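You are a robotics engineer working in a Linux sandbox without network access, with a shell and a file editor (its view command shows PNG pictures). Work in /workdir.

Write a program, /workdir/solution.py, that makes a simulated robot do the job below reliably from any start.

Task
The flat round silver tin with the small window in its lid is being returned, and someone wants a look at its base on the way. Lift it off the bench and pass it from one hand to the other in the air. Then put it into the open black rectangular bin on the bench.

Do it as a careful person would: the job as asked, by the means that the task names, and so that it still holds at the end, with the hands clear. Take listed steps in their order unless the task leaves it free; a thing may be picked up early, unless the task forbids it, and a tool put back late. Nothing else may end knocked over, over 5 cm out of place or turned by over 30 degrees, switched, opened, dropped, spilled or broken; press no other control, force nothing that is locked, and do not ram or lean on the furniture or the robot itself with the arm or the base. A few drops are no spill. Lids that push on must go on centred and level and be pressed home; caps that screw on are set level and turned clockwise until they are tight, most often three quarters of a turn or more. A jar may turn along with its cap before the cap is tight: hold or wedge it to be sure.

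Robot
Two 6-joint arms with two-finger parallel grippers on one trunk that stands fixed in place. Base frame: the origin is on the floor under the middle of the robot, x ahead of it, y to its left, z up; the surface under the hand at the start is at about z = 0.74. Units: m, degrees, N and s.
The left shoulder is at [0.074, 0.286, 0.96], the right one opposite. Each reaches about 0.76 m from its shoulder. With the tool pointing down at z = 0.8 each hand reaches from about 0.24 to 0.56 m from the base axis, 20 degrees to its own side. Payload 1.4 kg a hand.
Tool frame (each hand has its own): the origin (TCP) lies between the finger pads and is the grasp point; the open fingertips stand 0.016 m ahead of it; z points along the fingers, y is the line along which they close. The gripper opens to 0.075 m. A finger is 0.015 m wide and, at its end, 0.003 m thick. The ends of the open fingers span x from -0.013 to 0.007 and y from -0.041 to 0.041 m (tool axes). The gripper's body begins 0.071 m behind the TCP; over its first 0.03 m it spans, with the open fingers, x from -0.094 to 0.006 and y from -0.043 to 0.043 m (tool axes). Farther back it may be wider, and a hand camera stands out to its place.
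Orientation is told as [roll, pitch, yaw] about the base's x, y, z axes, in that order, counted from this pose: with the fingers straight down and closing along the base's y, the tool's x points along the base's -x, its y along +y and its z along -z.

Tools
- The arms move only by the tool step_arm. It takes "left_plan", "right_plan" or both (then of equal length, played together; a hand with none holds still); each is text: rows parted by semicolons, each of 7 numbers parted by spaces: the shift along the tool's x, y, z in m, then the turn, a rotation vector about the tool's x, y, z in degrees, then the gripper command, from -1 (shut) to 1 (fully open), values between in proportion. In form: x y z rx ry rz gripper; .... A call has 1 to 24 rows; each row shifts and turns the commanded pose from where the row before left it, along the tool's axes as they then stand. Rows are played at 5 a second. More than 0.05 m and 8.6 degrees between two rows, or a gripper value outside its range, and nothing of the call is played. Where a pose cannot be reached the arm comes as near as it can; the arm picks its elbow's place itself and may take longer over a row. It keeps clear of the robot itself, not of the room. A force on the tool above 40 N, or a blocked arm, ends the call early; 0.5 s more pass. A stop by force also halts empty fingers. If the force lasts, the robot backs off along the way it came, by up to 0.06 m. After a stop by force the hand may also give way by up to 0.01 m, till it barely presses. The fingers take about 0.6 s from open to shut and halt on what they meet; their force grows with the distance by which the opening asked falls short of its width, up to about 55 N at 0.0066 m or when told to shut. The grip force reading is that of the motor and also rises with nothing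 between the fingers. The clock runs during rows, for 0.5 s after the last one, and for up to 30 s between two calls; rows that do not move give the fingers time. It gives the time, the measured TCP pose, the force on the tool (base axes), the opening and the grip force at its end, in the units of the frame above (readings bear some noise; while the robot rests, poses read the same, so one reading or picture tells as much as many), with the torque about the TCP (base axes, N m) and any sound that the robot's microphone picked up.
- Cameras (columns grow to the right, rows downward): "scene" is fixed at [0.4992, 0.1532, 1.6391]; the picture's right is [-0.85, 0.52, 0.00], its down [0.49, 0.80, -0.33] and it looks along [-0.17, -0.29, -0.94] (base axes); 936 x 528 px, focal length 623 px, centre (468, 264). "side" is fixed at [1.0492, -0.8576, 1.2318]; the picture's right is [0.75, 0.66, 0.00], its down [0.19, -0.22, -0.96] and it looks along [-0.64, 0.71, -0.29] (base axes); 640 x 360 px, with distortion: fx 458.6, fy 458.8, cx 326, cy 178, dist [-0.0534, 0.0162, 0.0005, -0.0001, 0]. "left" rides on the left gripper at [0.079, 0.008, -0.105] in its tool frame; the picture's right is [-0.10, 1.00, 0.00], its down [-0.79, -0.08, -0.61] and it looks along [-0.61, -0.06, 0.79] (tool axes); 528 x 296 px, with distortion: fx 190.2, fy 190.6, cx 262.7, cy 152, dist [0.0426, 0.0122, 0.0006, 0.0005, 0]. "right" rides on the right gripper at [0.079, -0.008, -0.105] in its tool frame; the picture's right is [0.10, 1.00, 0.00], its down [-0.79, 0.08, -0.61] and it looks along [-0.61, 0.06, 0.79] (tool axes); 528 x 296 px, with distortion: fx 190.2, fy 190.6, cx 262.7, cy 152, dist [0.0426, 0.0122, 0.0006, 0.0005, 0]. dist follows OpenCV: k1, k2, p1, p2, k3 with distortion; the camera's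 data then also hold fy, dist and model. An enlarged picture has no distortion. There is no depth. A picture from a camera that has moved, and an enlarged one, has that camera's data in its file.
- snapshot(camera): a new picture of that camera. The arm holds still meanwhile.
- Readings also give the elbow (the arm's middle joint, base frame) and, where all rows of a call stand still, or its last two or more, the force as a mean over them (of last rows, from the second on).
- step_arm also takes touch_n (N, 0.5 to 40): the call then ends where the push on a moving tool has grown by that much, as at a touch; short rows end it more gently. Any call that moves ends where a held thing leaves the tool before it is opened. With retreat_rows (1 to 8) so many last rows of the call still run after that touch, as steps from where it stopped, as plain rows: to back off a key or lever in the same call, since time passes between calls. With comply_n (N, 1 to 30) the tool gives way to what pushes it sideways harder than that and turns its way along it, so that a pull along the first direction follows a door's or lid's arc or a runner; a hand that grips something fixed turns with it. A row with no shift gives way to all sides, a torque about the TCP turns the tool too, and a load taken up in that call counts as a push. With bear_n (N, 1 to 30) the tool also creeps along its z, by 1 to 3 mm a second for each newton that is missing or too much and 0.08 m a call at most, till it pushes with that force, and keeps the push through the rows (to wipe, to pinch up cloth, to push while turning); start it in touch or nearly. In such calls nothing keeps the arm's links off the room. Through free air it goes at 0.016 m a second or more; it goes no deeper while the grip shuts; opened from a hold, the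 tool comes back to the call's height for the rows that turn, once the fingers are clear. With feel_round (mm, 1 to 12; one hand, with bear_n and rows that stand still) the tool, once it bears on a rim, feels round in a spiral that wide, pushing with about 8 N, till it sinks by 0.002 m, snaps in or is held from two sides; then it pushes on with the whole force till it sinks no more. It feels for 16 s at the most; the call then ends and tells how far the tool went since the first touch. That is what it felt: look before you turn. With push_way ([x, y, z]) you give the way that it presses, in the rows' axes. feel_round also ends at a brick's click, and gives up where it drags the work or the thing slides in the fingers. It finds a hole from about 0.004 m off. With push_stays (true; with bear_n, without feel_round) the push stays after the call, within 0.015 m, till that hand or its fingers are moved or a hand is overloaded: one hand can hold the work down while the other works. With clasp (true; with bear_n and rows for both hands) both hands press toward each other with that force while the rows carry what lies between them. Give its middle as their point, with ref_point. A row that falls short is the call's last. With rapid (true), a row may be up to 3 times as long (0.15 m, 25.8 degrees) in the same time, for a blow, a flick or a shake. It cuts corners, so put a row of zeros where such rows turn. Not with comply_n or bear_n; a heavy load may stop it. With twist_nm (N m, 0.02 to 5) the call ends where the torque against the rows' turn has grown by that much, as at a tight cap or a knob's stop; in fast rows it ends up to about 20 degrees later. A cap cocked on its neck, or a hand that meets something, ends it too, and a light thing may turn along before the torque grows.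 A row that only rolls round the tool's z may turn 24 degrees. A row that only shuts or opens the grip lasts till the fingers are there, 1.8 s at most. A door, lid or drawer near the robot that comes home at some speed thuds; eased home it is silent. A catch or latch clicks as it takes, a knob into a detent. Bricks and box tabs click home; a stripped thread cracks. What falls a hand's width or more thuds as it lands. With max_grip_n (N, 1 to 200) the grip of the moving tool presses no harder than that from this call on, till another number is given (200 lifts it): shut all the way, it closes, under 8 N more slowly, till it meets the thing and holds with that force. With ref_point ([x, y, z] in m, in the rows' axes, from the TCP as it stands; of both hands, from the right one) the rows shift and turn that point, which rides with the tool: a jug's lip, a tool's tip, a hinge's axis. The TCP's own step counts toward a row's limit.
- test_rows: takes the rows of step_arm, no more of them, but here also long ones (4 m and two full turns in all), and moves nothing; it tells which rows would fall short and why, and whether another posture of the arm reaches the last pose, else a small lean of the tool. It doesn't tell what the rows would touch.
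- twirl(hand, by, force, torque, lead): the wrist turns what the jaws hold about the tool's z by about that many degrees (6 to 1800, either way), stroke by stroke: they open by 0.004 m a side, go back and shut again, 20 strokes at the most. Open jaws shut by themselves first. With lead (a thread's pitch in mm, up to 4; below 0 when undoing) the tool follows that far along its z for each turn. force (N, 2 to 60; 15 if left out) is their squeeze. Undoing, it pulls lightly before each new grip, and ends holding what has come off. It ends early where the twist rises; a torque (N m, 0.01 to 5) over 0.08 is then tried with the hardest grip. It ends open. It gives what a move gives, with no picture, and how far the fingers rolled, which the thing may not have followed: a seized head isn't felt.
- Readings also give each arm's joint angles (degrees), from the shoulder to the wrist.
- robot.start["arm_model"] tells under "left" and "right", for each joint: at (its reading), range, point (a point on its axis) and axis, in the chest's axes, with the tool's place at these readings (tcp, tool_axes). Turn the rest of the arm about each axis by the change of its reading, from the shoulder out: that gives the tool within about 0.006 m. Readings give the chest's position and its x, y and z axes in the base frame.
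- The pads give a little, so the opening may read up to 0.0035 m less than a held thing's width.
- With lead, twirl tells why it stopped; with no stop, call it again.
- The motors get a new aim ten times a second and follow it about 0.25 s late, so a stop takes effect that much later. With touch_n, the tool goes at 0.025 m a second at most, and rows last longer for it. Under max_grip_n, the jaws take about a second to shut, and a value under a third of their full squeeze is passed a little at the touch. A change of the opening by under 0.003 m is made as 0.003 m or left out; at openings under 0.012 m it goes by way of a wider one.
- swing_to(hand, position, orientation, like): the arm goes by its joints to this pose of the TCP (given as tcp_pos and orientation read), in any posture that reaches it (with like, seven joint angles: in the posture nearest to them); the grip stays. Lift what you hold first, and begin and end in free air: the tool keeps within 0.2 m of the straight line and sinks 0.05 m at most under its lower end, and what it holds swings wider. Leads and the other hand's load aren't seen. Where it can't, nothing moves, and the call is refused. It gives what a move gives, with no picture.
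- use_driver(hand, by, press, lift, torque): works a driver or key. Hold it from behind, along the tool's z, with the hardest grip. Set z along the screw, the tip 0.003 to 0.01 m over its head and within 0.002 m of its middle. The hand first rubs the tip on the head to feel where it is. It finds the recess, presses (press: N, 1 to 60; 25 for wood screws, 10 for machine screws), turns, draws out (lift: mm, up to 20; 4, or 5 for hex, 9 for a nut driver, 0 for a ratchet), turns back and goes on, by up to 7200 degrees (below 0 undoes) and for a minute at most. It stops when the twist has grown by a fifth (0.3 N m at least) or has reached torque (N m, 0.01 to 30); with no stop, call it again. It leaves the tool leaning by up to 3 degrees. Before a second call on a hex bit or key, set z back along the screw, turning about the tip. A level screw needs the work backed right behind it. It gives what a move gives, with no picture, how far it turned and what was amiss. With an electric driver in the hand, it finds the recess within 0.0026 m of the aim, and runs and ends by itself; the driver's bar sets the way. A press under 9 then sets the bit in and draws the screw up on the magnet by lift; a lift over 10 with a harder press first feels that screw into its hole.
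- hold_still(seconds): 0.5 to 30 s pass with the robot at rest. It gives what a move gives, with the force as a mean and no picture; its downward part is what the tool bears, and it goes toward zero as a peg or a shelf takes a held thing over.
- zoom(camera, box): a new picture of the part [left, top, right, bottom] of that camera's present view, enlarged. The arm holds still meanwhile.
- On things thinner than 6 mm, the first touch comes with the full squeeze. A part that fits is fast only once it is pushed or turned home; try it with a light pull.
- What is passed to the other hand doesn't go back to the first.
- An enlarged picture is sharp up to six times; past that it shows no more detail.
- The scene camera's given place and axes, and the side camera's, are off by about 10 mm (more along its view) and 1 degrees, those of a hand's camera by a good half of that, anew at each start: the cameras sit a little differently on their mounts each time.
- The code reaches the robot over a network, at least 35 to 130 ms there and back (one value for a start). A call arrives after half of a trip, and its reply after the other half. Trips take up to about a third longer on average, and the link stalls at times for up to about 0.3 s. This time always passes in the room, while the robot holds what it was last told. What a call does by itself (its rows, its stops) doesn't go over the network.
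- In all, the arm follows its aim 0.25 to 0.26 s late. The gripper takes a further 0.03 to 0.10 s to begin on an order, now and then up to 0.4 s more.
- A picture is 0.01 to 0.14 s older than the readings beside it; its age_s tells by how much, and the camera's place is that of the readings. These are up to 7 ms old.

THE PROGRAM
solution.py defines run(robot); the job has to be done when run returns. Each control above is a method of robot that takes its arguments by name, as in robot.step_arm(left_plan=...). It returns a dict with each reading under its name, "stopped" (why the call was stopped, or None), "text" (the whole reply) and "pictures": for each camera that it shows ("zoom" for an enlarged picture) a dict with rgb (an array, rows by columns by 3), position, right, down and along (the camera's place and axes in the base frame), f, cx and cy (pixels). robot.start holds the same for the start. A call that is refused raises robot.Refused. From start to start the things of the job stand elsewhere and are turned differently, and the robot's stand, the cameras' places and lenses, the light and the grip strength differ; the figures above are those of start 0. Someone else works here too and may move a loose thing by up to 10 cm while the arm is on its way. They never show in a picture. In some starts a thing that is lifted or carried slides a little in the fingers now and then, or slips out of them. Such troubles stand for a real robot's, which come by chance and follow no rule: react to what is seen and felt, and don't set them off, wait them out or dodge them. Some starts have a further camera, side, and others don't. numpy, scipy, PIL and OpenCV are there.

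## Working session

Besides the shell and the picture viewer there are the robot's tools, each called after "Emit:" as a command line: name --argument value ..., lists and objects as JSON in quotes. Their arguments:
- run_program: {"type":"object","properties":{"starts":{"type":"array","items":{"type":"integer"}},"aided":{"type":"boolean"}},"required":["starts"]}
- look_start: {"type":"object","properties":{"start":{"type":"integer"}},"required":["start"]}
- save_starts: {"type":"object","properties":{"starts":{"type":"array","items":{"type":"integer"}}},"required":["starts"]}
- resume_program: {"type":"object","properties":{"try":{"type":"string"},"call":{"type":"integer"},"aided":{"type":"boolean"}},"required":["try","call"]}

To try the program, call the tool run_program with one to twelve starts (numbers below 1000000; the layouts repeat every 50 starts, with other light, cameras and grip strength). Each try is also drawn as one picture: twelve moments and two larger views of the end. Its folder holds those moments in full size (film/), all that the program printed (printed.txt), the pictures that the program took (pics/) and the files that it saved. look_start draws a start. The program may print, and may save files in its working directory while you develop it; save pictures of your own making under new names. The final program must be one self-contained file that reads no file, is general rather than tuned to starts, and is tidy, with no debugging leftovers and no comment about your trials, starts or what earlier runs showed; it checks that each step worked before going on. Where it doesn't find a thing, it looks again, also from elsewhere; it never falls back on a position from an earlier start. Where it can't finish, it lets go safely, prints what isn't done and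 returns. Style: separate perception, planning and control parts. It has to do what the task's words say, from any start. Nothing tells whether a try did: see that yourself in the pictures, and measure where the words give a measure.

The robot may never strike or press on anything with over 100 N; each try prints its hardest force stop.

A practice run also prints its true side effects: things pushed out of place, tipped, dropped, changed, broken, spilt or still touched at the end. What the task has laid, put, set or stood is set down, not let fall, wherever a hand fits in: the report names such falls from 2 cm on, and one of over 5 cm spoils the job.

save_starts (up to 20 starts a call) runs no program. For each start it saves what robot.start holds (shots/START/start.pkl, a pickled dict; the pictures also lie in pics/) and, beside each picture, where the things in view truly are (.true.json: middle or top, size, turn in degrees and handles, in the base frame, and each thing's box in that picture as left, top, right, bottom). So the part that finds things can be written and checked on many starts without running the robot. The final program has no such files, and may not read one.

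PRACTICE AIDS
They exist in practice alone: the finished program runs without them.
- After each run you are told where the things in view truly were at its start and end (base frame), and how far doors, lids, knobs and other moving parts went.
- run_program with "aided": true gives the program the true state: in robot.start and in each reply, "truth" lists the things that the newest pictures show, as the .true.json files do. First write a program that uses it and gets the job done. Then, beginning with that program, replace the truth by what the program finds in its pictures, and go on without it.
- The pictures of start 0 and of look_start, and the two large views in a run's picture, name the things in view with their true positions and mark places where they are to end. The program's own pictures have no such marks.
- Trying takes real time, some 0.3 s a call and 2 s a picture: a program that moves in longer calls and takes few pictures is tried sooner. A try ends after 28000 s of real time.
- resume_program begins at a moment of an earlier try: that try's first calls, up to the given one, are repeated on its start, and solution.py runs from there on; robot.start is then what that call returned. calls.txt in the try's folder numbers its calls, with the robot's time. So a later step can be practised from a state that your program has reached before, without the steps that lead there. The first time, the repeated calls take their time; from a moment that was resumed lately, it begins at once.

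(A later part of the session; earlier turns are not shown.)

```bash
cd /workdir && python3 t54.py
```

```text
mount [2.9 0.5 6.9]
062_left tool [417.3 111.  956.8] z [ 31.4  13.7 -45.9] held [-2.2  0.  16.7] q [ 34.9   7.2 107.7  43.8 120.6 110.3]
     [407.4 171.2 723.1] [-0.   3.8 57.2] yaw 111 sight 0.80 fit 0.49 like 0.86 
     [398.3 148.5 745.2] [ 0.6 -5.9 57. ] yaw 109 sight 0.67 fit 0.53 like 0.46 
     [386.5 146.3 748.6] [-2.4 -0.5 57.2] yaw 119 sight 0.64 fit 0.31 like 0.36 
     [397.4 157.1 734. ] [-7.3  0.5 56.8] yaw 103 sight 0.68 fit 0.51 like 0.50 
     [408.6 178.4 729. ] [ 5.1 -0.2 57.1] yaw 106 sight 0.84 fit 0.42 like 0.42 
     [468.4 169.  748.2] [-3.8  1.7 57.1] yaw 107 sight 0.71 fit 0.28 like 0.22 
     [497.2 208.4 717.6] [ 2.4  2.2 57.2] yaw 113 sight 0.80 fit 0.32 like 0.47 
     [446.6 187.  721.1] [ 3.4  2.2 57.2] yaw 113 sight 0.81 fit 0.39 like 0.10 
     [463.6 194.3 719.5] [ 3.7  2.6 57.1] yaw 113 sight 0.82 fit 0.34 like 0.47 
     [400.1 137.1 741.3] [-0.8 -1.2 57.3] yaw 122 sight 0.64 fit 0.28 like 0.55 
067_left tool [427.  172.6 893.3] z [ 31.5   9.8 -46.8] held [-2.1 -0.  16.3] q [ 22.1   4.9 126.6  19.9 111.5  97.5]
     [394.2 137.  728.8] [-8.1 -0.  56.7] yaw 104 sight 0.39 fit 0.60 like 0.41 <<<
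     [395.2 139.1 727.1] [-7.6 -0.8 56.8] yaw 105 sight 0.40 fit 0.58 like 0.42 
     [439.2 154.4 727.9] [ 5.   4.4 56.9] yaw 115 sight 0.55 fit 0.26 like -0.06 
     [381.3 145.  735.3] [ 2.7 -0.4 57.2] yaw 121 sight 0.45 fit 0.21 like 0.29 
     [435.1 144.1 740.1] [-0.3  1.7 57.3] yaw 111 sight 0.51 fit 0.28 like 0.15 
     [393.3 104.9 746.7] [-0.2 -2.2 57.3] yaw 122 sight 0.36 fit 0.23 like 0.18 
     [418.8 185.2 736.8] [ 0.1 -0.1 57.3] yaw 120 sight 0.51 fit 0.07 like 0.24 
     [416.5 152.8 721.2] [ 6.4  3.2 56.8] yaw 121 sight 0.52 fit 0.26 like 0.07 
     [463.5 169.3 741.2] [-2.9  1.  57.2] yaw 122 sight 0.55 fit 0.16 like -0.03 
     [416.3 133.1 722.3] [ 6.5  0.9 56.9] yaw 122 sight 0.50 fit 0.28 like 0.00 
071_left tool [364.6 117.6 956.3] z [ 39.6   4.4 -41.2] held [-2.4 -0.  16.6] q [ 37.8 -11.5 130.9  25.9 119.   98.1]
     [402.9 168.1 719.8] [ 5.6 -6.  56.7] yaw 113 sight 0.76 fit 0.50 like 0.97 
     [417.7 175.6 716.5] [ 7.7 -6.3 56.4] yaw 113 sight 0.80 fit 0.66 like 0.85 <<<
     [406.4 170.2 718.3] [ 7.1 -6.  56.5] yaw 113 sight 0.77 fit 0.50 like 0.98 
     [399.4 164.5 725.6] [ 6.4 -3.3 56.8] yaw 113 sight 0.76 fit 0.44 like 0.88 
     [436.2 183.3 715.1] [ 8.3 -5.8 56.4] yaw 113 sight 0.84 fit 0.46 like 0.39 
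     [374.1 189.  737.7] [ 2.1 -1.6 57.2] yaw 111 sight 0.76 fit 0.18 like 0.17 
     [416.2 175.2 716.6] [ 6.9 -6.9 56.5] yaw 113 sight 0.79 fit 0.67 like 0.86 
     [428.  163.4 712. ] [ 2.3  6.9 56.8] yaw 114 sight 0.80 fit 0.51 like 0.40 
     [415.9 174.6 717. ] [ 6.8 -6.5 56.5] yaw 112 sight 0.79 fit 0.65 like 0.86 
     [385.9 133.6 743.4] [-4.8 -2.4 57. ] yaw 105 sight 0.62 fit 0.36 like 0.13 
073_left tool [ 341.4  118.7 1011.3] z [ 39.6   5.  -41.2] held [-2.5 -0.  16.4] q [ 41.4 -16.9 121.8  42.5 121.5 101.3]
     [411.5 185.  717.4] [ 6.5 -7.  56.5] yaw 112 sight 0.74 fit 0.66 like 0.92 
     [411.4 184.9 717.6] [ 6.5 -6.8 56.5] yaw 112 sight 0.74 fit 0.66 like 0.92 <<<
     [467.8 193.9 705.3] [ 4.3  4.6 56.9] yaw 113 sight 0.89 fit 0.41 like 0.03 
     [411.6 185.1 717.3] [ 6.5 -7.  56.5] yaw 112 sight 0.74 fit 0.65 like 0.92 
     [390.  140.7 741.2] [ 2.  -3.4 57.2] yaw 120 sight 0.60 fit 0.31 like 0.05 
     [404.6 181.3 719.5] [ 9.7 -5.5 56.2] yaw 113 sight 0.73 fit 0.54 like 0.89 
     [393.8 148.9 736.2] [ 1.   2.3 57.2] yaw 113 sight 0.65 fit 0.35 like 0.33 
079_left tool [403.5 110.5 954.8] z [ 37.4  12.5 -41.6] held [-2.4 -0.  17. ] q [ 37.9   0.6 119.   32.7 124.9 110.1]
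     [396.9 141.4 736.1] [ 0.8 -0.1 57.3] yaw 120 sight 0.63 fit 0.31 like 0.63 
     [410.2 168.3 724. ] [ 2.9 -0.9 57.2] yaw 113 sight 0.79 fit 0.49 like 0.74 
     [463.6 171.7 731.3] [ 0.8  1.  57.3] yaw 106 sight 0.77 fit 0.22 like 0.18 
     [399.3 174.5 735.7] [ 1.3 -1.5 57.3] yaw 104 sight 0.81 fit 0.34 like 0.48 
     [417.2 175.1 724.1] [ 9.1 -6.9 56.2] yaw 113 sight 0.81 fit 0.67 like 0.91 <<<
     [446. 183. 722.] [ 3.1  1.8 57.2] yaw 114 sight 0.86 fit 0.36 like 0.14 
     [380.2 123.3 736.4] [-1.9  1.6 57.2] yaw 125 sight 0.61 fit 0.24 like 0.48 
     [408.3 164.6 727.1] [ 3.9  1.7 57.1] yaw 115 sight 0.75 fit 0.52 like 0.70 
     [456.3 187.5 721.8] [ 4.2  0.9 57.1] yaw 114 sight 0.86 fit 0.31 like 0.25 
     [396.2 100.  751.6] [-5.3 -4.3 56.9] yaw 105 sight 0.44 fit 0.34 like -0.04 
085_left tool [355.5 135.9 912.4] z [ 41.5   4.9 -39.2] held [-2.2 -0.  16.4] q [ 36.9 -12.9 144.8  10.5 120.2  98. ]
     [422.2 170.6 709.3] [ 7.2 -6.6 56.5] yaw 113 sight 0.73 fit 0.67 like 0.82 <<<
     [424.9 134.6 745.5] [-0.9 -1.5 57.3] yaw 110 sight 0.59 fit 0.34 like 0.43 
     [432.7 164.7 712.6] [ 1.8  4.6 57.1] yaw 113 sight 0.75 fit 0.37 like 0.67 
     [396.9 151.5 719. ] [ 6.1 -1.7 56.9] yaw 119 sight 0.67 fit 0.27 like 0.63 
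     [405.9 187.1 718.3] [ 3.3  2.5 57.1] yaw 123 sight 0.80 fit 0.21 like 0.06 
     [486.1 167.4 736.9] [-1.   2.2 57.2] yaw 109 sight 0.71 fit 0.22 like -0.04 
     [434.5 102.8 760.6] [-5.   0.  57.1] yaw 123 sight 0.51 fit 0.16 like -0.02 
     [393.4 135.3 735. ] [ 1.9 -3.  57.2] yaw 106 sight 0.59 fit 0.31 like -0.01 
     [421.2 170.4 709.1] [ 6.5 -6.9 56.5] yaw 112 sight 0.71 fit 0.67 like 0.82 
     [407.9 172.9 761.1] [-2.1 -3.6 57.1] yaw 115 sight 0.64 fit 0.21 like -0.01 
087_left tool [364.6 137.8 883.8] z [ 41.4   5.  -39.3] held [-2.  -0.  16.6] q [ 35.2  -6.9 147.8   0.8 119.2  96.5]
     [414.  169.5 746.9] [-2.  -2.7 57.2] yaw 116 sight 0.64 fit 0.26 like 0.14 
     [425.  126.3 749.3] [-2.1 -0.6 57.3] yaw 106 sight 0.55 fit 0.29 like 0.38 
     [384.4 113.1 741.6] [-1.1 -1.3 57.3] yaw 109 sight 0.47 fit 0.37 like 0.16 
     [452.2 142.7 749.3] [-1.7 -0.5 57.3] yaw 122 sight 0.58 fit 0.21 like 0.09 
     [425.5 165.9 708. ] [ 7.1 -6.6 56.5] yaw 112 sight 0.67 fit 0.65 like 0.65 
     [425.4 165.9 708. ] [ 7.1 -6.5 56.5] yaw 112 sight 0.67 fit 0.67 like 0.65 <<<
     [420.9 172.2 746.6] [ 0.8 -2.2 57.3] yaw 114 sight 0.65 fit 0.23 like 0.07 
     [464.  146.7 737. ] [ 1.4 -0.3 57.3] yaw 113 sight 0.62 fit 0.21 like 0.31 
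     [434.5  83.7 752.4] [-2.9 -2.  57.2] yaw 125 sight 0.43 fit 0.25 like 0.28 
     [376.4 105.6 734.7] [ 1.9  1.1 57.3] yaw 121 sight 0.50 fit 0.23 like 0.43 
097_left tool [336.8 134.4 954.6] z [ 41.3   4.2 -39.5] held [-2.  -0.  16.6] q [ 39.6 -20.7 139.3  24.9 121.1 100.6]
     [418.3 177.6 710.6] [ 7.3 -7.  56.4] yaw 112 sight 0.77 fit 0.62 like 0.82 <<<
     [396.4 160.3 727.3] [ 2.   2.6 57.2] yaw 121 sight 0.73 fit 0.23 like 0.31 
     [430.3 195.5 698.3] [ 7.  -1.4 56.9] yaw 105 sight 0.88 fit 0.32 like 0.59 
     [420.9 142.1 750.6] [-2.  -1.9 57.2] yaw 110 sight 0.71 fit 0.30 like 0.07 
     [422.  179.2 710. ] [ 8.9 -6.7 56.2] yaw 112 sight 0.79 fit 0.58 like 0.78 
     [399.5 159.9 714.3] [ 3.5  2.6 57.1] yaw 113 sight 0.72 fit 0.36 like 0.69 
     [392.3 189.1 734.2] [ 1.6  1.3 57.3] yaw 123 sight 0.81 fit 0.16 like -0.14 
```

View /workdir/viz/h601.png

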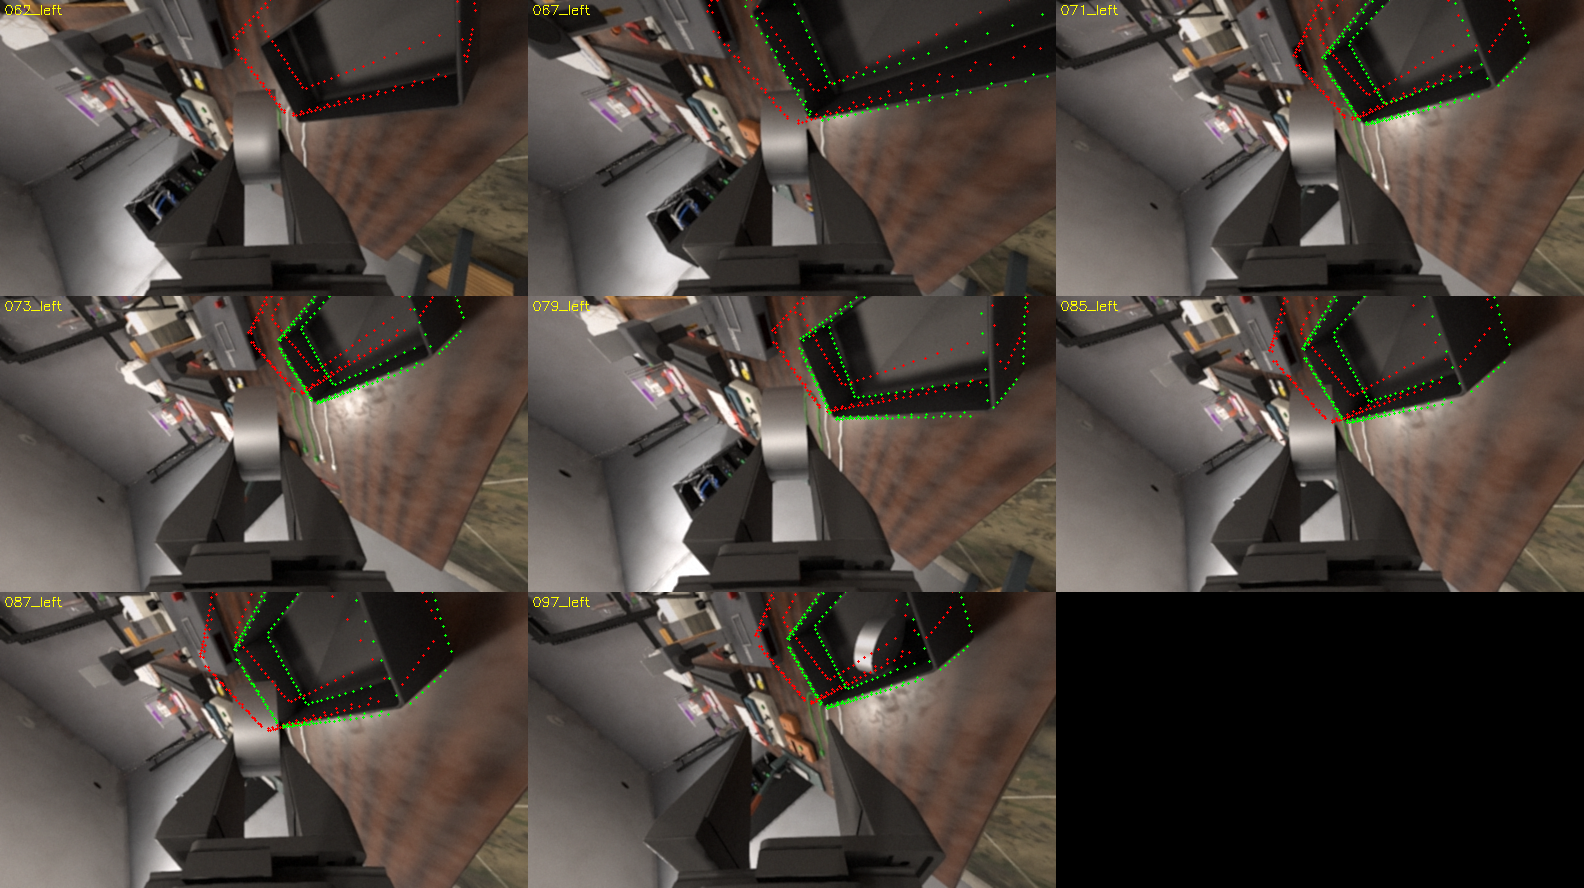

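```bash
cd /workdir && ls && ls src && cat build.sh && wc -l src/* && md5sum solution.py final_v1.py final_v2.py
```

```text
binset.py
build.sh
cand.py
devlib.py
dv.sh
exp1.py
fault_blind.py
fault_giveup.py
fault_left.py
fault_pass.py
fault_show.py
final_v1.py
final_v2.py
fing.py
kin.py
lib.py
mont.py
passset.py
pics
placecases.pkl
pm.py
pm2.py
runs
shots
solution.py
src
src_bak010
src_bak015
src_bak022
st.py
start0
summ.py
t1.py
t10.py
t11.py
t12.py
t13.py
t14.py
t15.py
t16.py
t17.py
t18.py
t19.py
t2.py
t20.py
t21.py
t22.py
t23.py
t24.py
t25.py
t26.py
t27.py
t28.py
t29.py
t3.py
t30.py
t31.py
t32.py
t33.py
t34.py
t35.py
t36.py
t37.py
t38.py
t39.py
t4.py
t40.py
t41.py
t42.py
t43.py
t44.py
t45.py
t46.py
t47.py
t48.py
t49.py
t5.py
t50.py
t51.py
t52.py
t53.py
t54.py
t6.py
t7.py
t8.py
t9.py
th.py
tk.py
tp1.py
tp2.py
tp3.py
tp4.py
tpl.py
viz
a_head.py
b_perception.py
c_planning.py
d_control.py
e_job.py
z_dev.py
#!/bin/bash
# build.sh dev|final
cd /workdir
if [ "$1" = dev ]; then cat src/[a-e]_*.py src/z_dev.py > solution.py
else cat src/[a-e]_*.py | grep -v '^\s*note(' > solution.py; fi
python3 -c "import ast;ast.parse(open('solution.py').read())" && wc -l solution.py
  104 src/a_head.py
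  507 src/b_perception.py
  319 src/c_planning.py
  161 src/d_control.py
  319 src/e_job.py
   64 src/z_dev.py
 1474 total
742e530ceff7cf190ed9bbcca37924cf  solution.py
50b1f4e2971f5e5a1c920e43c2096cfb  final_v1.py
742e530ceff7cf190ed9bbcca37924cf  final_v2.py
```

```bash
cd /workdir && sed -n 1,480p solution.py
```

```text
"""Lift the silver tin, show its base, pass it to the other hand and lay it in the black bin."""

from dataclasses import dataclass
from itertools import product

import cv2
import numpy as np
from scipy.spatial import cKDTree
from scipy.spatial.transform import Rotation

# Sizes in metres, angles in degrees unless a name says otherwise.
BENCH_Z = 0.74
TIN_RADIUS = 0.033
TIN_HEIGHT = 0.025
WINDOW_RADIUS = 0.0198
BIN_HALF = np.array([0.07, 0.10])
BIN_HEIGHT = 0.07
BIN_WALL = 0.004
BIN_FLOOR = 0.004
FULL_OPENING = 0.075

UP = np.array([0.0, 0.0, 1.0])
POINTING_DOWN = np.diag([-1.0, 1.0, -1.0])


# ======================================================================================
# Geometry
# ======================================================================================

def unit(vectors):
    return vectors / np.linalg.norm(vectors, axis=-1, keepdims=True)


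def turn(axes, angles):
    """Rotation matrix (or a stack of them) from angles about fixed axes, such as "z" or "yz"."""
    return Rotation.from_euler(axes, angles, degrees=True).as_matrix()


def turn_by(vector):
    """Rotation matrix from a rotation vector in degrees."""
    return Rotation.from_rotvec(vector, degrees=True).as_matrix()


def turn_vector(matrix):
    return Rotation.from_matrix(matrix).as_rotvec(degrees=True)


def turn_between(start, end):
    """The smallest rotation that takes one direction to another."""
    return Rotation.align_vectors([end], [start])[0].as_matrix()


def angle_between(a, b):
    return float(np.degrees(np.arccos(np.clip(unit(a) @ unit(b), -1.0, 1.0))))


def bearing(vector):
    return float(np.degrees(np.arctan2(vector[1], vector[0])))


@dataclass(frozen=True)
class Pose:
    """A frame: its origin, and its axes as the columns of a matrix."""

    at: np.ndarray
    axes: np.ndarray

    def __mul__(self, other):
        return Pose(self.outward(other.at), self.axes @ other.axes)

    def inverse(self):
        return Pose(-self.axes.T @ self.at, self.axes.T)

    def outward(self, points):
        """Points of this frame, told in the parent frame."""
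        return np.asarray(points) @ self.axes.T + self.at

    def inward(self, points):
        """Points of the parent frame, told in this frame."""
        return (np.asarray(points) - self.at) @ self.axes

    def shifted(self, shift):
        return Pose(self.at + shift, self.axes)

    def turned(self, rotation):
        """Turned about its own axes."""
        return Pose(self.at, self.axes @ rotation)

    def nudged(self, change):
        """Shifted by change[:3] and turned about its origin by change[3:], in the parent's axes."""
        return Pose(self.at + change[:3], turn_by(change[3:]) @ self.axes)

    def toward(self, other, share):
        swing = turn_vector(other.axes @ self.axes.T)
        return self.nudged(share * np.r_[other.at - self.at, swing])

    def gap_to(self, other):
        """Distance and angle to another pose."""
        swing = turn_vector(other.axes @ self.axes.T)
        return float(np.linalg.norm(other.at - self.at)), float(np.linalg.norm(swing))


def upright(x, y, z, yaw=0.0):
    return Pose(np.array([x, y, z], float), turn("z", yaw))


# ======================================================================================
# Perception
# ======================================================================================

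# The outline of one finger as its hand camera sees it: tool axes, mm, y counted from the pad.
FINGER_BACK = np.array([(6.5, 2.4, 13), (6.5, 3.9, 5), (6.5, 5.6, -5), (6.5, 7.7, -15),
                        (6.5, 12.1, -25), (6.5, 16.3, -35), (6.5, 20.5, -45), (6.5, 23.2, -52)]) / 1000
FINGER_FRONT = np.array([(-8, 0.8, 13), (-14, 0.6, 6), (-22, 0.8, -3), (-31, 1.5, -13),
                         (-40, 2.1, -23), (-50, 3.0, -33)]) / 1000
FINGER_TIP = np.array([6.5, 1.0, 12.7]) / 1000
ALONG_Y = np.array([0.0, 1.0, 0.0])
TONES = np.array([[1 / 3, 1 / 3, 1 / 3], [2, -1, -1], [0, 1.5, -1.5]], np.float32).T
ANY_TONE, BRIGHTNESS, WOOD_TONE = np.zeros(3), np.array([1.0, 0.0, 0.0]), np.array([0.0, 2.0, 0.0])
FAINT_EDGE = 0.1
FIXED_CAMERA_SLANT = 1.0
HAND_CAMERA_SLANT = 5.0


def camera_pose(picture):
    axes = np.array([picture["right"], picture["down"], picture["along"]], float).T
    return Pose(np.array(picture["position"], float), Rotation.from_matrix(axes).as_matrix())


class View:
    """A picture with its camera's pose."""

    def __init__(self, picture, pose):
        self.pose = pose
        self.focal = np.array([picture["f"], picture.get("fy", picture["f"])])
        self.centre = np.array([picture["cx"], picture["cy"]]) - 0.5
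        self.distortion = picture.get("dist")
        self.colours = cv2.GaussianBlur(picture["rgb"].astype(np.float32), (0, 0), 0.8) + 15
        self.hidden = np.zeros(self.colours.shape[:2], np.uint8)

    def pixels(self, points):
        local = self.pose.inward(points)
        depth = np.maximum(local[..., 2], 0.01)
        x, y = local[..., 0] / depth, local[..., 1] / depth
        if self.distortion is not None:
            k1, k2, p1, p2, k3 = self.distortion
            r2 = np.minimum(x * x + y * y, 4.0)
            bulge = 1 + r2 * (k1 + r2 * (k2 + r2 * k3))
            x, y = (x * bulge + 2 * p1 * x * y + p2 * (r2 + 2 * x * x),
                    y * bulge + 2 * p2 * x * y + p1 * (r2 + 2 * y * y))
        return np.stack([x, y], axis=-1) * self.focal + self.centre

    def pixels_per_metre(self, point):
        return self.focal[0] / np.linalg.norm(point - self.pose.at)

    def near(self, places):
        """Those of these places that are near enough for the things of the job to be told from others."""
        return places[self.focal[0] / np.linalg.norm(places - self.pose.at, axis=1) > 330]

    def hide(self, points):
        """Mark the part of the picture that a convex body with these corners covers."""
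        hull = cv2.convexHull(np.round(self.pixels(points)).astype(np.int32))
        cv2.fillConvexPoly(self.hidden, hull, 1)
        cv2.polylines(self.hidden, [hull], True, 1, thickness=5)

    def hide_gripper(self, tool, opening):
        finger = np.vstack([FINGER_BACK, FINGER_FRONT, [(0.0065, 0, -0.06), (-0.093, 0.003, -0.06)]])
        for side in (1, -1):
            self.hide(tool.outward((finger + ALONG_Y * opening / 2) * [1, side, 1]))
        reach = opening / 2 + 0.028
        self.hide(tool.outward([(x, y, z) for x in (0.008, -0.093) for y in (-reach, reach)
                                for z in (-0.054, -0.13)]))

    def read(self, pixels):
        """The colours at these pixels, and whether each is in plain sight."""
        flat = pixels.reshape(-1, 2).astype(np.float32)
        rows = np.resize(flat, (len(flat) // 4096 + 1, 4096, 2))
        colours = cv2.remap(self.colours, rows, None, cv2.INTER_LINEAR, borderMode=cv2.BORDER_REPLICATE)
        hidden = cv2.remap(self.hidden, rows, None, cv2.INTER_NEAREST, borderValue=1)
        return (colours.reshape(-1, 3)[:len(flat)].reshape(pixels.shape[:-1] + (3,)),
                hidden.reshape(-1)[:len(flat)].reshape(pixels.shape[:-1]) == 0)

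    def tones(self, pixels):
        """As `read`, but as log brightness, redness and yellowness, which the light changes little."""
        colours, in_sight = self.read(pixels)
        return np.log(colours) @ TONES, in_sight

    def tones_at(self, points):
        return self.tones(self.pixels(points))


@dataclass
class Outline:
    """Edge points of a thing. `rising` points to the side of an edge that has more of the tone `cue`."""

    points: np.ndarray
    tangents: np.ndarray
    rising: np.ndarray
    cue: np.ndarray

    @staticmethod
    def of(points, tangents, rising=0.0, cue=ANY_TONE):
        return Outline(*np.broadcast_arrays(np.asarray(points, float), tangents, rising, cue))

    @staticmethod
    def of_line(start, end, count, rising=0.0, cue=ANY_TONE):
        shares = (np.arange(count)[:, None] + 0.5) / count
        return Outline.of(start + shares * (end - start), unit(end - start), rising, cue)

    @staticmethod
    def joined(parts):
        return Outline(*(np.vstack([getattr(part, name) for part in parts])
                         for name in ("points", "tangents", "rising", "cue")))

    def where(self, wanted):
        return Outline(self.points[wanted], self.tangents[wanted], self.rising[wanted], self.cue[wanted])


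@dataclass
class Sighting:
    """Where a thing was seen, the share of its outline in sight and the share of that which fits."""

    pose: Pose
    in_sight: float
    fitting: float


def edge_directions(view, pose, outline):
    """The outline's pixels, with the directions along it and across it (to the rising side)."""
    pixels = view.pixels(pose.outward(outline.points))
    along = unit(view.pixels(pose.outward(outline.points + 1e-4 * outline.tangents)) - pixels + 1e-12)
    across = np.stack([-along[:, 1], along[:, 0]], axis=-1)
    rising = view.pixels(pose.outward(outline.points + 1e-4 * outline.rising)) - pixels
    return pixels, along, np.where((rising * across).sum(axis=1, keepdims=True) < 0, -across, across)


def nearby_edges(view, pose, outline, reach):
    """For each outline point, its few best edges: how many pixels off they lie and how clear they are."""
    pixels, along, across = edge_directions(view, pose, outline)
    offsets = np.arange(-np.ceil(reach) - 1.25, np.ceil(reach) + 1.3, 0.25)
    line = pixels[:, None] + offsets[:, None] * across[:, None]
    colours = np.mean([view.read(line + aside * along[:, None])[0] for aside in (-1.5, 0, 1.5)], axis=0)
    steps = np.log(colours[:, 8:] / colours[:, :-8]) @ TONES
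    linear = (colours[:, 8:] - colours[:, :-8]).mean(axis=2) / colours.mean(axis=(1, 2))[:, None]
    steps[..., 0] = linear
    strength = np.where(outline.cue.any(axis=1)[:, None], np.einsum("pkt,pt->pk", steps, outline.cue),
                        np.linalg.norm(steps, axis=2))
    middle = np.maximum(strength[:, 1:-1], 0)
    peaks = middle * (middle >= strength[:, 2:]) * (middle > strength[:, :-2]) * view.read(line[:, 5:-5])[1]
    best = np.argsort(-peaks, axis=1)[:, :6]
    peaks = np.take_along_axis(peaks, best, axis=1)
    return offsets[5:-5][best], peaks ** 2 / (peaks ** 2 + FAINT_EDGE ** 2)


def best_step(slopes, offsets, clearness, changes, reach, tries):
    """The step in the fitted values that lays most outline points on edges, sought from many beginnings."""
    size = slopes.shape[1]
    narrowing = np.linalg.cholesky(np.linalg.inv(np.eye(size) + 0.5 * slopes.T @ slopes / len(slopes) / reach ** 2))
    steps = np.random.default_rng(0).normal(size=(tries, size)) @ narrowing.T
    steps[0] = 0
    for blur in np.r_[np.geomspace(max(reach / 3, 0.8), 0.8, 8), 0.8]:
        misses = offsets - (steps @ slopes.T)[..., None]
        pulls = clearness / (1 + (misses / blur) ** 2) ** 2
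        chosen = pulls.argmax(axis=2)[..., None]
        weights = np.take_along_axis(pulls, chosen, axis=2)[..., 0] / (2 * blur ** 2)
        aims = np.take_along_axis(np.broadcast_to(offsets, misses.shape), chosen, axis=2)[..., 0]
        stiffness = (slopes.T * weights[:, None]) @ slopes + np.eye(size)
        steps = np.linalg.solve(stiffness, ((weights * aims) @ slopes - changes)[..., None])[..., 0]
    support = (clearness / (1 + (offsets - (steps @ slopes.T)[..., None]) ** 2)).max(axis=2).sum(axis=1)
    return steps[np.argmax(support - ((changes + steps) ** 2).sum(axis=1))]


def fit_outline(view, place, outline_from, spread, reach):
    """Robust fit of a thing's outline to the edges within `reach` pixels of it.

    `place` gives the thing's pose for a vector of changes whose likely sizes are `spread`;
    `outline_from` gives its outline for the camera's position in the thing's frame.
    """
    changes = np.zeros(len(spread))
    for window, tries in ((reach, 150), (reach / 2, 60), (3.0, 20), (2.0, 1)):
        pose = place(changes * spread)
        outline = outline_from(pose.inward(view.pose.at))
        pixels, _, across = edge_directions(view, pose, outline)
        slopes = np.stack([
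            ((view.pixels(place((changes + 0.01 * step) * spread).outward(outline.points)) - pixels)
             * across).sum(axis=1) / 0.01 for step in np.eye(len(spread))], axis=1)
        changes += best_step(slopes, *nearby_edges(view, pose, outline, max(window, 2.0)), changes, window, tries)
    pose = place(changes * spread)
    outline = outline_from(pose.inward(view.pose.at))
    offsets, clearness = nearby_edges(view, pose, outline, 2.0)
    in_sight = view.tones_at(pose.outward(outline.points))[1]
    fits = in_sight & ((np.abs(offsets) <= 1.25) & (clearness > 0.3)).any(axis=1)
    return Sighting(pose, float(in_sight.mean()), float(fits.sum() / max(in_sight.sum(), 1)))


def grid(*ranges):
    return np.stack(np.meshgrid(*ranges, indexing="ij"), axis=-1).reshape(-1, len(ranges))


def best_apart(scores, places, apart, count):
    """Indices of the highest scores whose places lie some way from each other."""
    scores, chosen = scores.copy(), []
    while len(chosen) < count and len(scores) and scores.max() > 0:
        chosen.append(int(scores.argmax()))
        scores[np.linalg.norm(places - places[chosen[-1]], axis=1) < apart] = 0
    return chosen


def best_of(options):
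    """Of pairs of a score and a choice, the best choice, or None if there are none."""
    return max(options, key=lambda option: option[0])[1] if options else None


def mean_where(values, wanted):
    return (values * wanted).sum(axis=-1) / np.maximum(wanted.sum(axis=-1), 1)


# ---- The hand camera's place on its gripper ------------------------------------------

def finger_outline(opening, side):
    """The edges of the finger on this side (1 or -1) of the tool's y."""
    back, front, tip = ((points + ALONG_Y * opening / 2) * [1, side, 1]
                        for points in (FINGER_BACK, FINGER_FRONT, FINGER_TIP))
    lines = [Outline.of_line(a, b, 3) for corners in (back, front) for a, b in zip(corners, corners[1:])]
    return Outline.joined([*lines, Outline.of([tip] * 3, ALONG_Y)])


def find_mount(picture, nominal, opening):
    """The hand camera's true pose in the tool frame, from the fingers in its picture."""
    view = View(picture, Pose(np.zeros(3), np.eye(3)))
    outline = Outline.joined([finger_outline(opening, side) for side in (1, -1)])
    normals = edge_directions(view, nominal.inverse(), outline)[2]
    shifts = grid(np.arange(-13, 13.1), np.arange(-13.5, 14, 1.5), np.arange(-26, 27, 2.0)) / 1000
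    pixels = view.pixels(nominal.inward(outline.points) - shifts[:, None])
    steps = np.linalg.norm(view.tones(pixels + 1.5 * normals)[0] - view.tones(pixels - 1.5 * normals)[0], axis=2)
    rough = nominal.shifted(nominal.axes @ shifts[np.argmax((steps / (steps + 0.15)).mean(axis=1))])
    fit = fit_outline(view, lambda change: rough.nudged(change).inverse(), lambda _: outline,
                      np.array([0.006] * 3 + [0.5] * 3), 3.5)
    return fit.pose.inverse() if fit.fitting > 0.6 else nominal


# ---- The tin: its frame lies in its middle, with z out of the face that is seen --------

def spokes(count):
    angles = np.arange(count) * 2 * np.pi / count
    return np.stack([np.cos(angles), np.sin(angles), np.zeros(count)], axis=1)


def tin_hull(tin):
    return tin.outward(np.vstack([TIN_RADIUS * spokes(16) + side * UP * TIN_HEIGHT / 2 for side in (1, -1)]))


def face_outline(with_window):
    out, top = spokes(48), UP * TIN_HEIGHT / 2
    along = np.cross(UP, out)
    parts = [Outline.of(TIN_RADIUS * out + top, along, -out, BRIGHTNESS)]
    if with_window:
        parts.append(Outline.of(WINDOW_RADIUS * out[::2] + top, along[::2], out[::2], BRIGHTNESS))
    return Outline.joined(parts)


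def tin_likeness(view, places, axes, with_window):
    """How much the picture looks like the tin's top face at each of these places (at most 1)."""
    out, top = spokes(16), UP * TIN_HEIGHT / 2
    probes = np.vstack([0.025 * out, 0.041 * out, 0.012 * out[::2], 0.005 * out[::4]]) + top
    tones, in_sight = view.tones_at(places[:, None] + probes @ axes.T)
    face, around, middle = np.split(tones[..., 0], [16, 32], axis=1)
    face_seen, around_seen, middle_seen = np.split(in_sight, [16, 32], axis=1)
    level = mean_where(face, face_seen)[:, None]
    stands_out = mean_where(np.tanh((face - around) / 0.25), face_seen & around_seen)
    uneven = mean_where(np.minimum(np.abs(face - level), 0.25), face_seen)
    colour = np.abs(mean_where(tones[:, :16, 1], face_seen)) + np.abs(mean_where(tones[:, :16, 2], face_seen))
    window = np.tanh(mean_where(level - middle, middle_seen) / 0.25)
    score = (0.6 * stands_out + 0.4 * window if with_window else stands_out) - 1.5 * uneven - 0.3 * colour
    return score * ((face_seen & around_seen).mean(axis=1) > 0.4)


def fit_tin(view, rough, outline_from, spread, reach):
    """Fit the tin's place and tilt; its turn about its own axis stays as in `rough`."""
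    return fit_outline(view, lambda change: rough * upright(0, 0, 0).nudged(np.r_[change, 0.0]),
                       outline_from, spread, reach)


def find_tin(view, places, slant, with_window):
    """The tin lying within about `slant` degrees of level near one of these places, or None."""
    places = places[view.tones_at(places)[1]]
    if len(places) == 0:
        return None
    found = []
    for index in best_apart(tin_likeness(view, places, np.eye(3), with_window), places, 0.02, 6):
        fit = fit_tin(view, upright(*places[index]), lambda _: face_outline(with_window),
                      np.array([0.02] * 3 + [slant] * 2), 0.007 * view.pixels_per_metre(places[index]))
        likeness = tin_likeness(view, fit.pose.at[None], fit.pose.axes, with_window)[0]
        if fit.fitting > 0.72 and fit.in_sight > 0.5 and likeness + fit.fitting > (1.25 if with_window else 1.4):
            found.append((likeness + fit.fitting, fit.pose))
    return best_of(found)


def body_outline(camera):
    """All edges of the tin that a camera at this place in its frame can see."""
    out = spokes(48)
    along = np.cross(UP, out)
    facing = out @ camera > TIN_RADIUS
    parts = []
    for side in (1, -1):
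        face = side * UP * TIN_HEIGHT / 2
        slope = side * unit(camera - face)[2]
        seen = facing | (slope > 0.05)
        parts.append(Outline.of(TIN_RADIUS * out[seen] + face, along[seen]))
        if side == 1 and slope > 0.15:
            parts.append(Outline.of(WINDOW_RADIUS * out[::2] + face, along[::2], out[::2], BRIGHTNESS))
        graze = np.degrees(np.arccos(min(TIN_RADIUS / np.linalg.norm(camera[:2]), 1)))
        flank = TIN_RADIUS * turn("z", bearing(camera) + side * graze)[:, 0]
        parts.append(Outline.of_line(flank - 0.9 * face, flank + 0.9 * face, 7))
    return Outline.joined(parts)


def gripped_outline(camera, held):
    """The outline of a tin that is `held` by its rim, with the near finger in place of what that covers."""
    side = np.sign(held.outward(camera)[1])
    body, finger = body_outline(camera), finger_outline(2 * TIN_RADIUS, side)
    finger = finger.where(finger.points[:, 2] > -0.02)
    return Outline.joined([body.where(side * held.outward(body.points)[:, 1] < 0.85 * TIN_RADIUS),
                           Outline.of(held.inward(finger.points), finger.tangents @ held.axes)])


def body_likeness(view, pose, outline_from, shifts):
    """How well edges follow the tin's outline round a smooth, colourless wall, for each shift of `pose`."""
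    camera = pose.inward(view.pose.at)
    outline = outline_from(camera)
    _, along, across = edge_directions(view, pose, outline)
    pixels = view.pixels(pose.outward(outline.points) + shifts[:, None])
    steps = [np.linalg.norm(view.tones(pixels + 1.5 * way)[0] - view.tones(pixels - 1.5 * way)[0], axis=2)
             for way in (across, along)]
    edges = mean_where((steps[0] - steps[1]) / (steps[0] + steps[1] + 0.15), view.read(pixels)[1])
    wall = TIN_RADIUS * turn("z", bearing(camera) + np.arange(-50, 51, 12.5)[:, None])[..., 0]
    upper, lower = (view.tones_at(pose.outward(wall + side * UP * 0.007) + shifts[:, None])[0] for side in (1, -1))
    colour = np.linalg.norm((upper + lower)[..., 1:] / 2, axis=2).mean(axis=1)
    return edges - 0.5 * colour - 0.5 * np.linalg.norm(upper - lower, axis=2).mean(axis=1)


def find_body(view, expected, outline_from, shifts, fit_from):
    """The tin near one of these shifts of the `expected` pose, the nearer the likelier, or None."""
    def scores(pose, shifts):
        off = np.linalg.norm(pose.at + shifts - expected.at, axis=1) / reach
        return body_likeness(view, pose, outline_from, shifts) - 0.25 * off ** 2 / (off ** 2 + 0.15)

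    reach = np.abs(shifts).max()
    found = []
    for shift in [np.zeros(3), *shifts[best_apart(scores(expected, shifts) + 1, shifts, 0.006, 5)]]:
        fit = fit_from(expected.shifted(shift))
        score = fit.fitting + scores(fit.pose, np.zeros((1, 3)))[0]
        if score > 0.65 and fit.in_sight > 0.4:
            found.append((score, fit.pose))
    return best_of(found)


def find_offered_tin(view, expected, held, reach):
    """The tin that the other hand has `held` by its rim, within about `reach` of where it is expected, or None."""
    def outline_from(camera):
        return gripped_outline(camera, held)

    sideways = np.arange(-reach, reach + 1e-6, 1.5 / view.pixels_per_metre(expected.at))
    shifts = grid(sideways, sideways, np.linspace(-reach, reach, 7))
    spread = np.array([0.006] * 3 + [HAND_CAMERA_SLANT] * 2)
    return find_body(view, expected, outline_from, shifts @ turn_between(UP, unit(expected.at - view.pose.at)).T,
                     lambda rough: fit_tin(view, rough, outline_from, spread, 5.0))


def find_held_tin(view, tool, held):
    """The tin's pose in the tool frame, where it may have slid or swung since it was `held`, or None."""
    def fit_from(rough):
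        def place(change):
            return tool * (tool.inverse() * rough).nudged(np.array([change[0], 0, change[1], 0, change[2], 0]))

        return fit_outline(view, place, body_outline, np.array([0.004, 0.004, 8.0]), 8.0)

    slides = np.linspace(-0.018, 0.018, 37)
    seen = find_body(view, tool * held, body_outline, grid(slides, [0.0], slides[::2]) @ tool.axes.T, fit_from)
    return seen and tool.inverse() * seen
```

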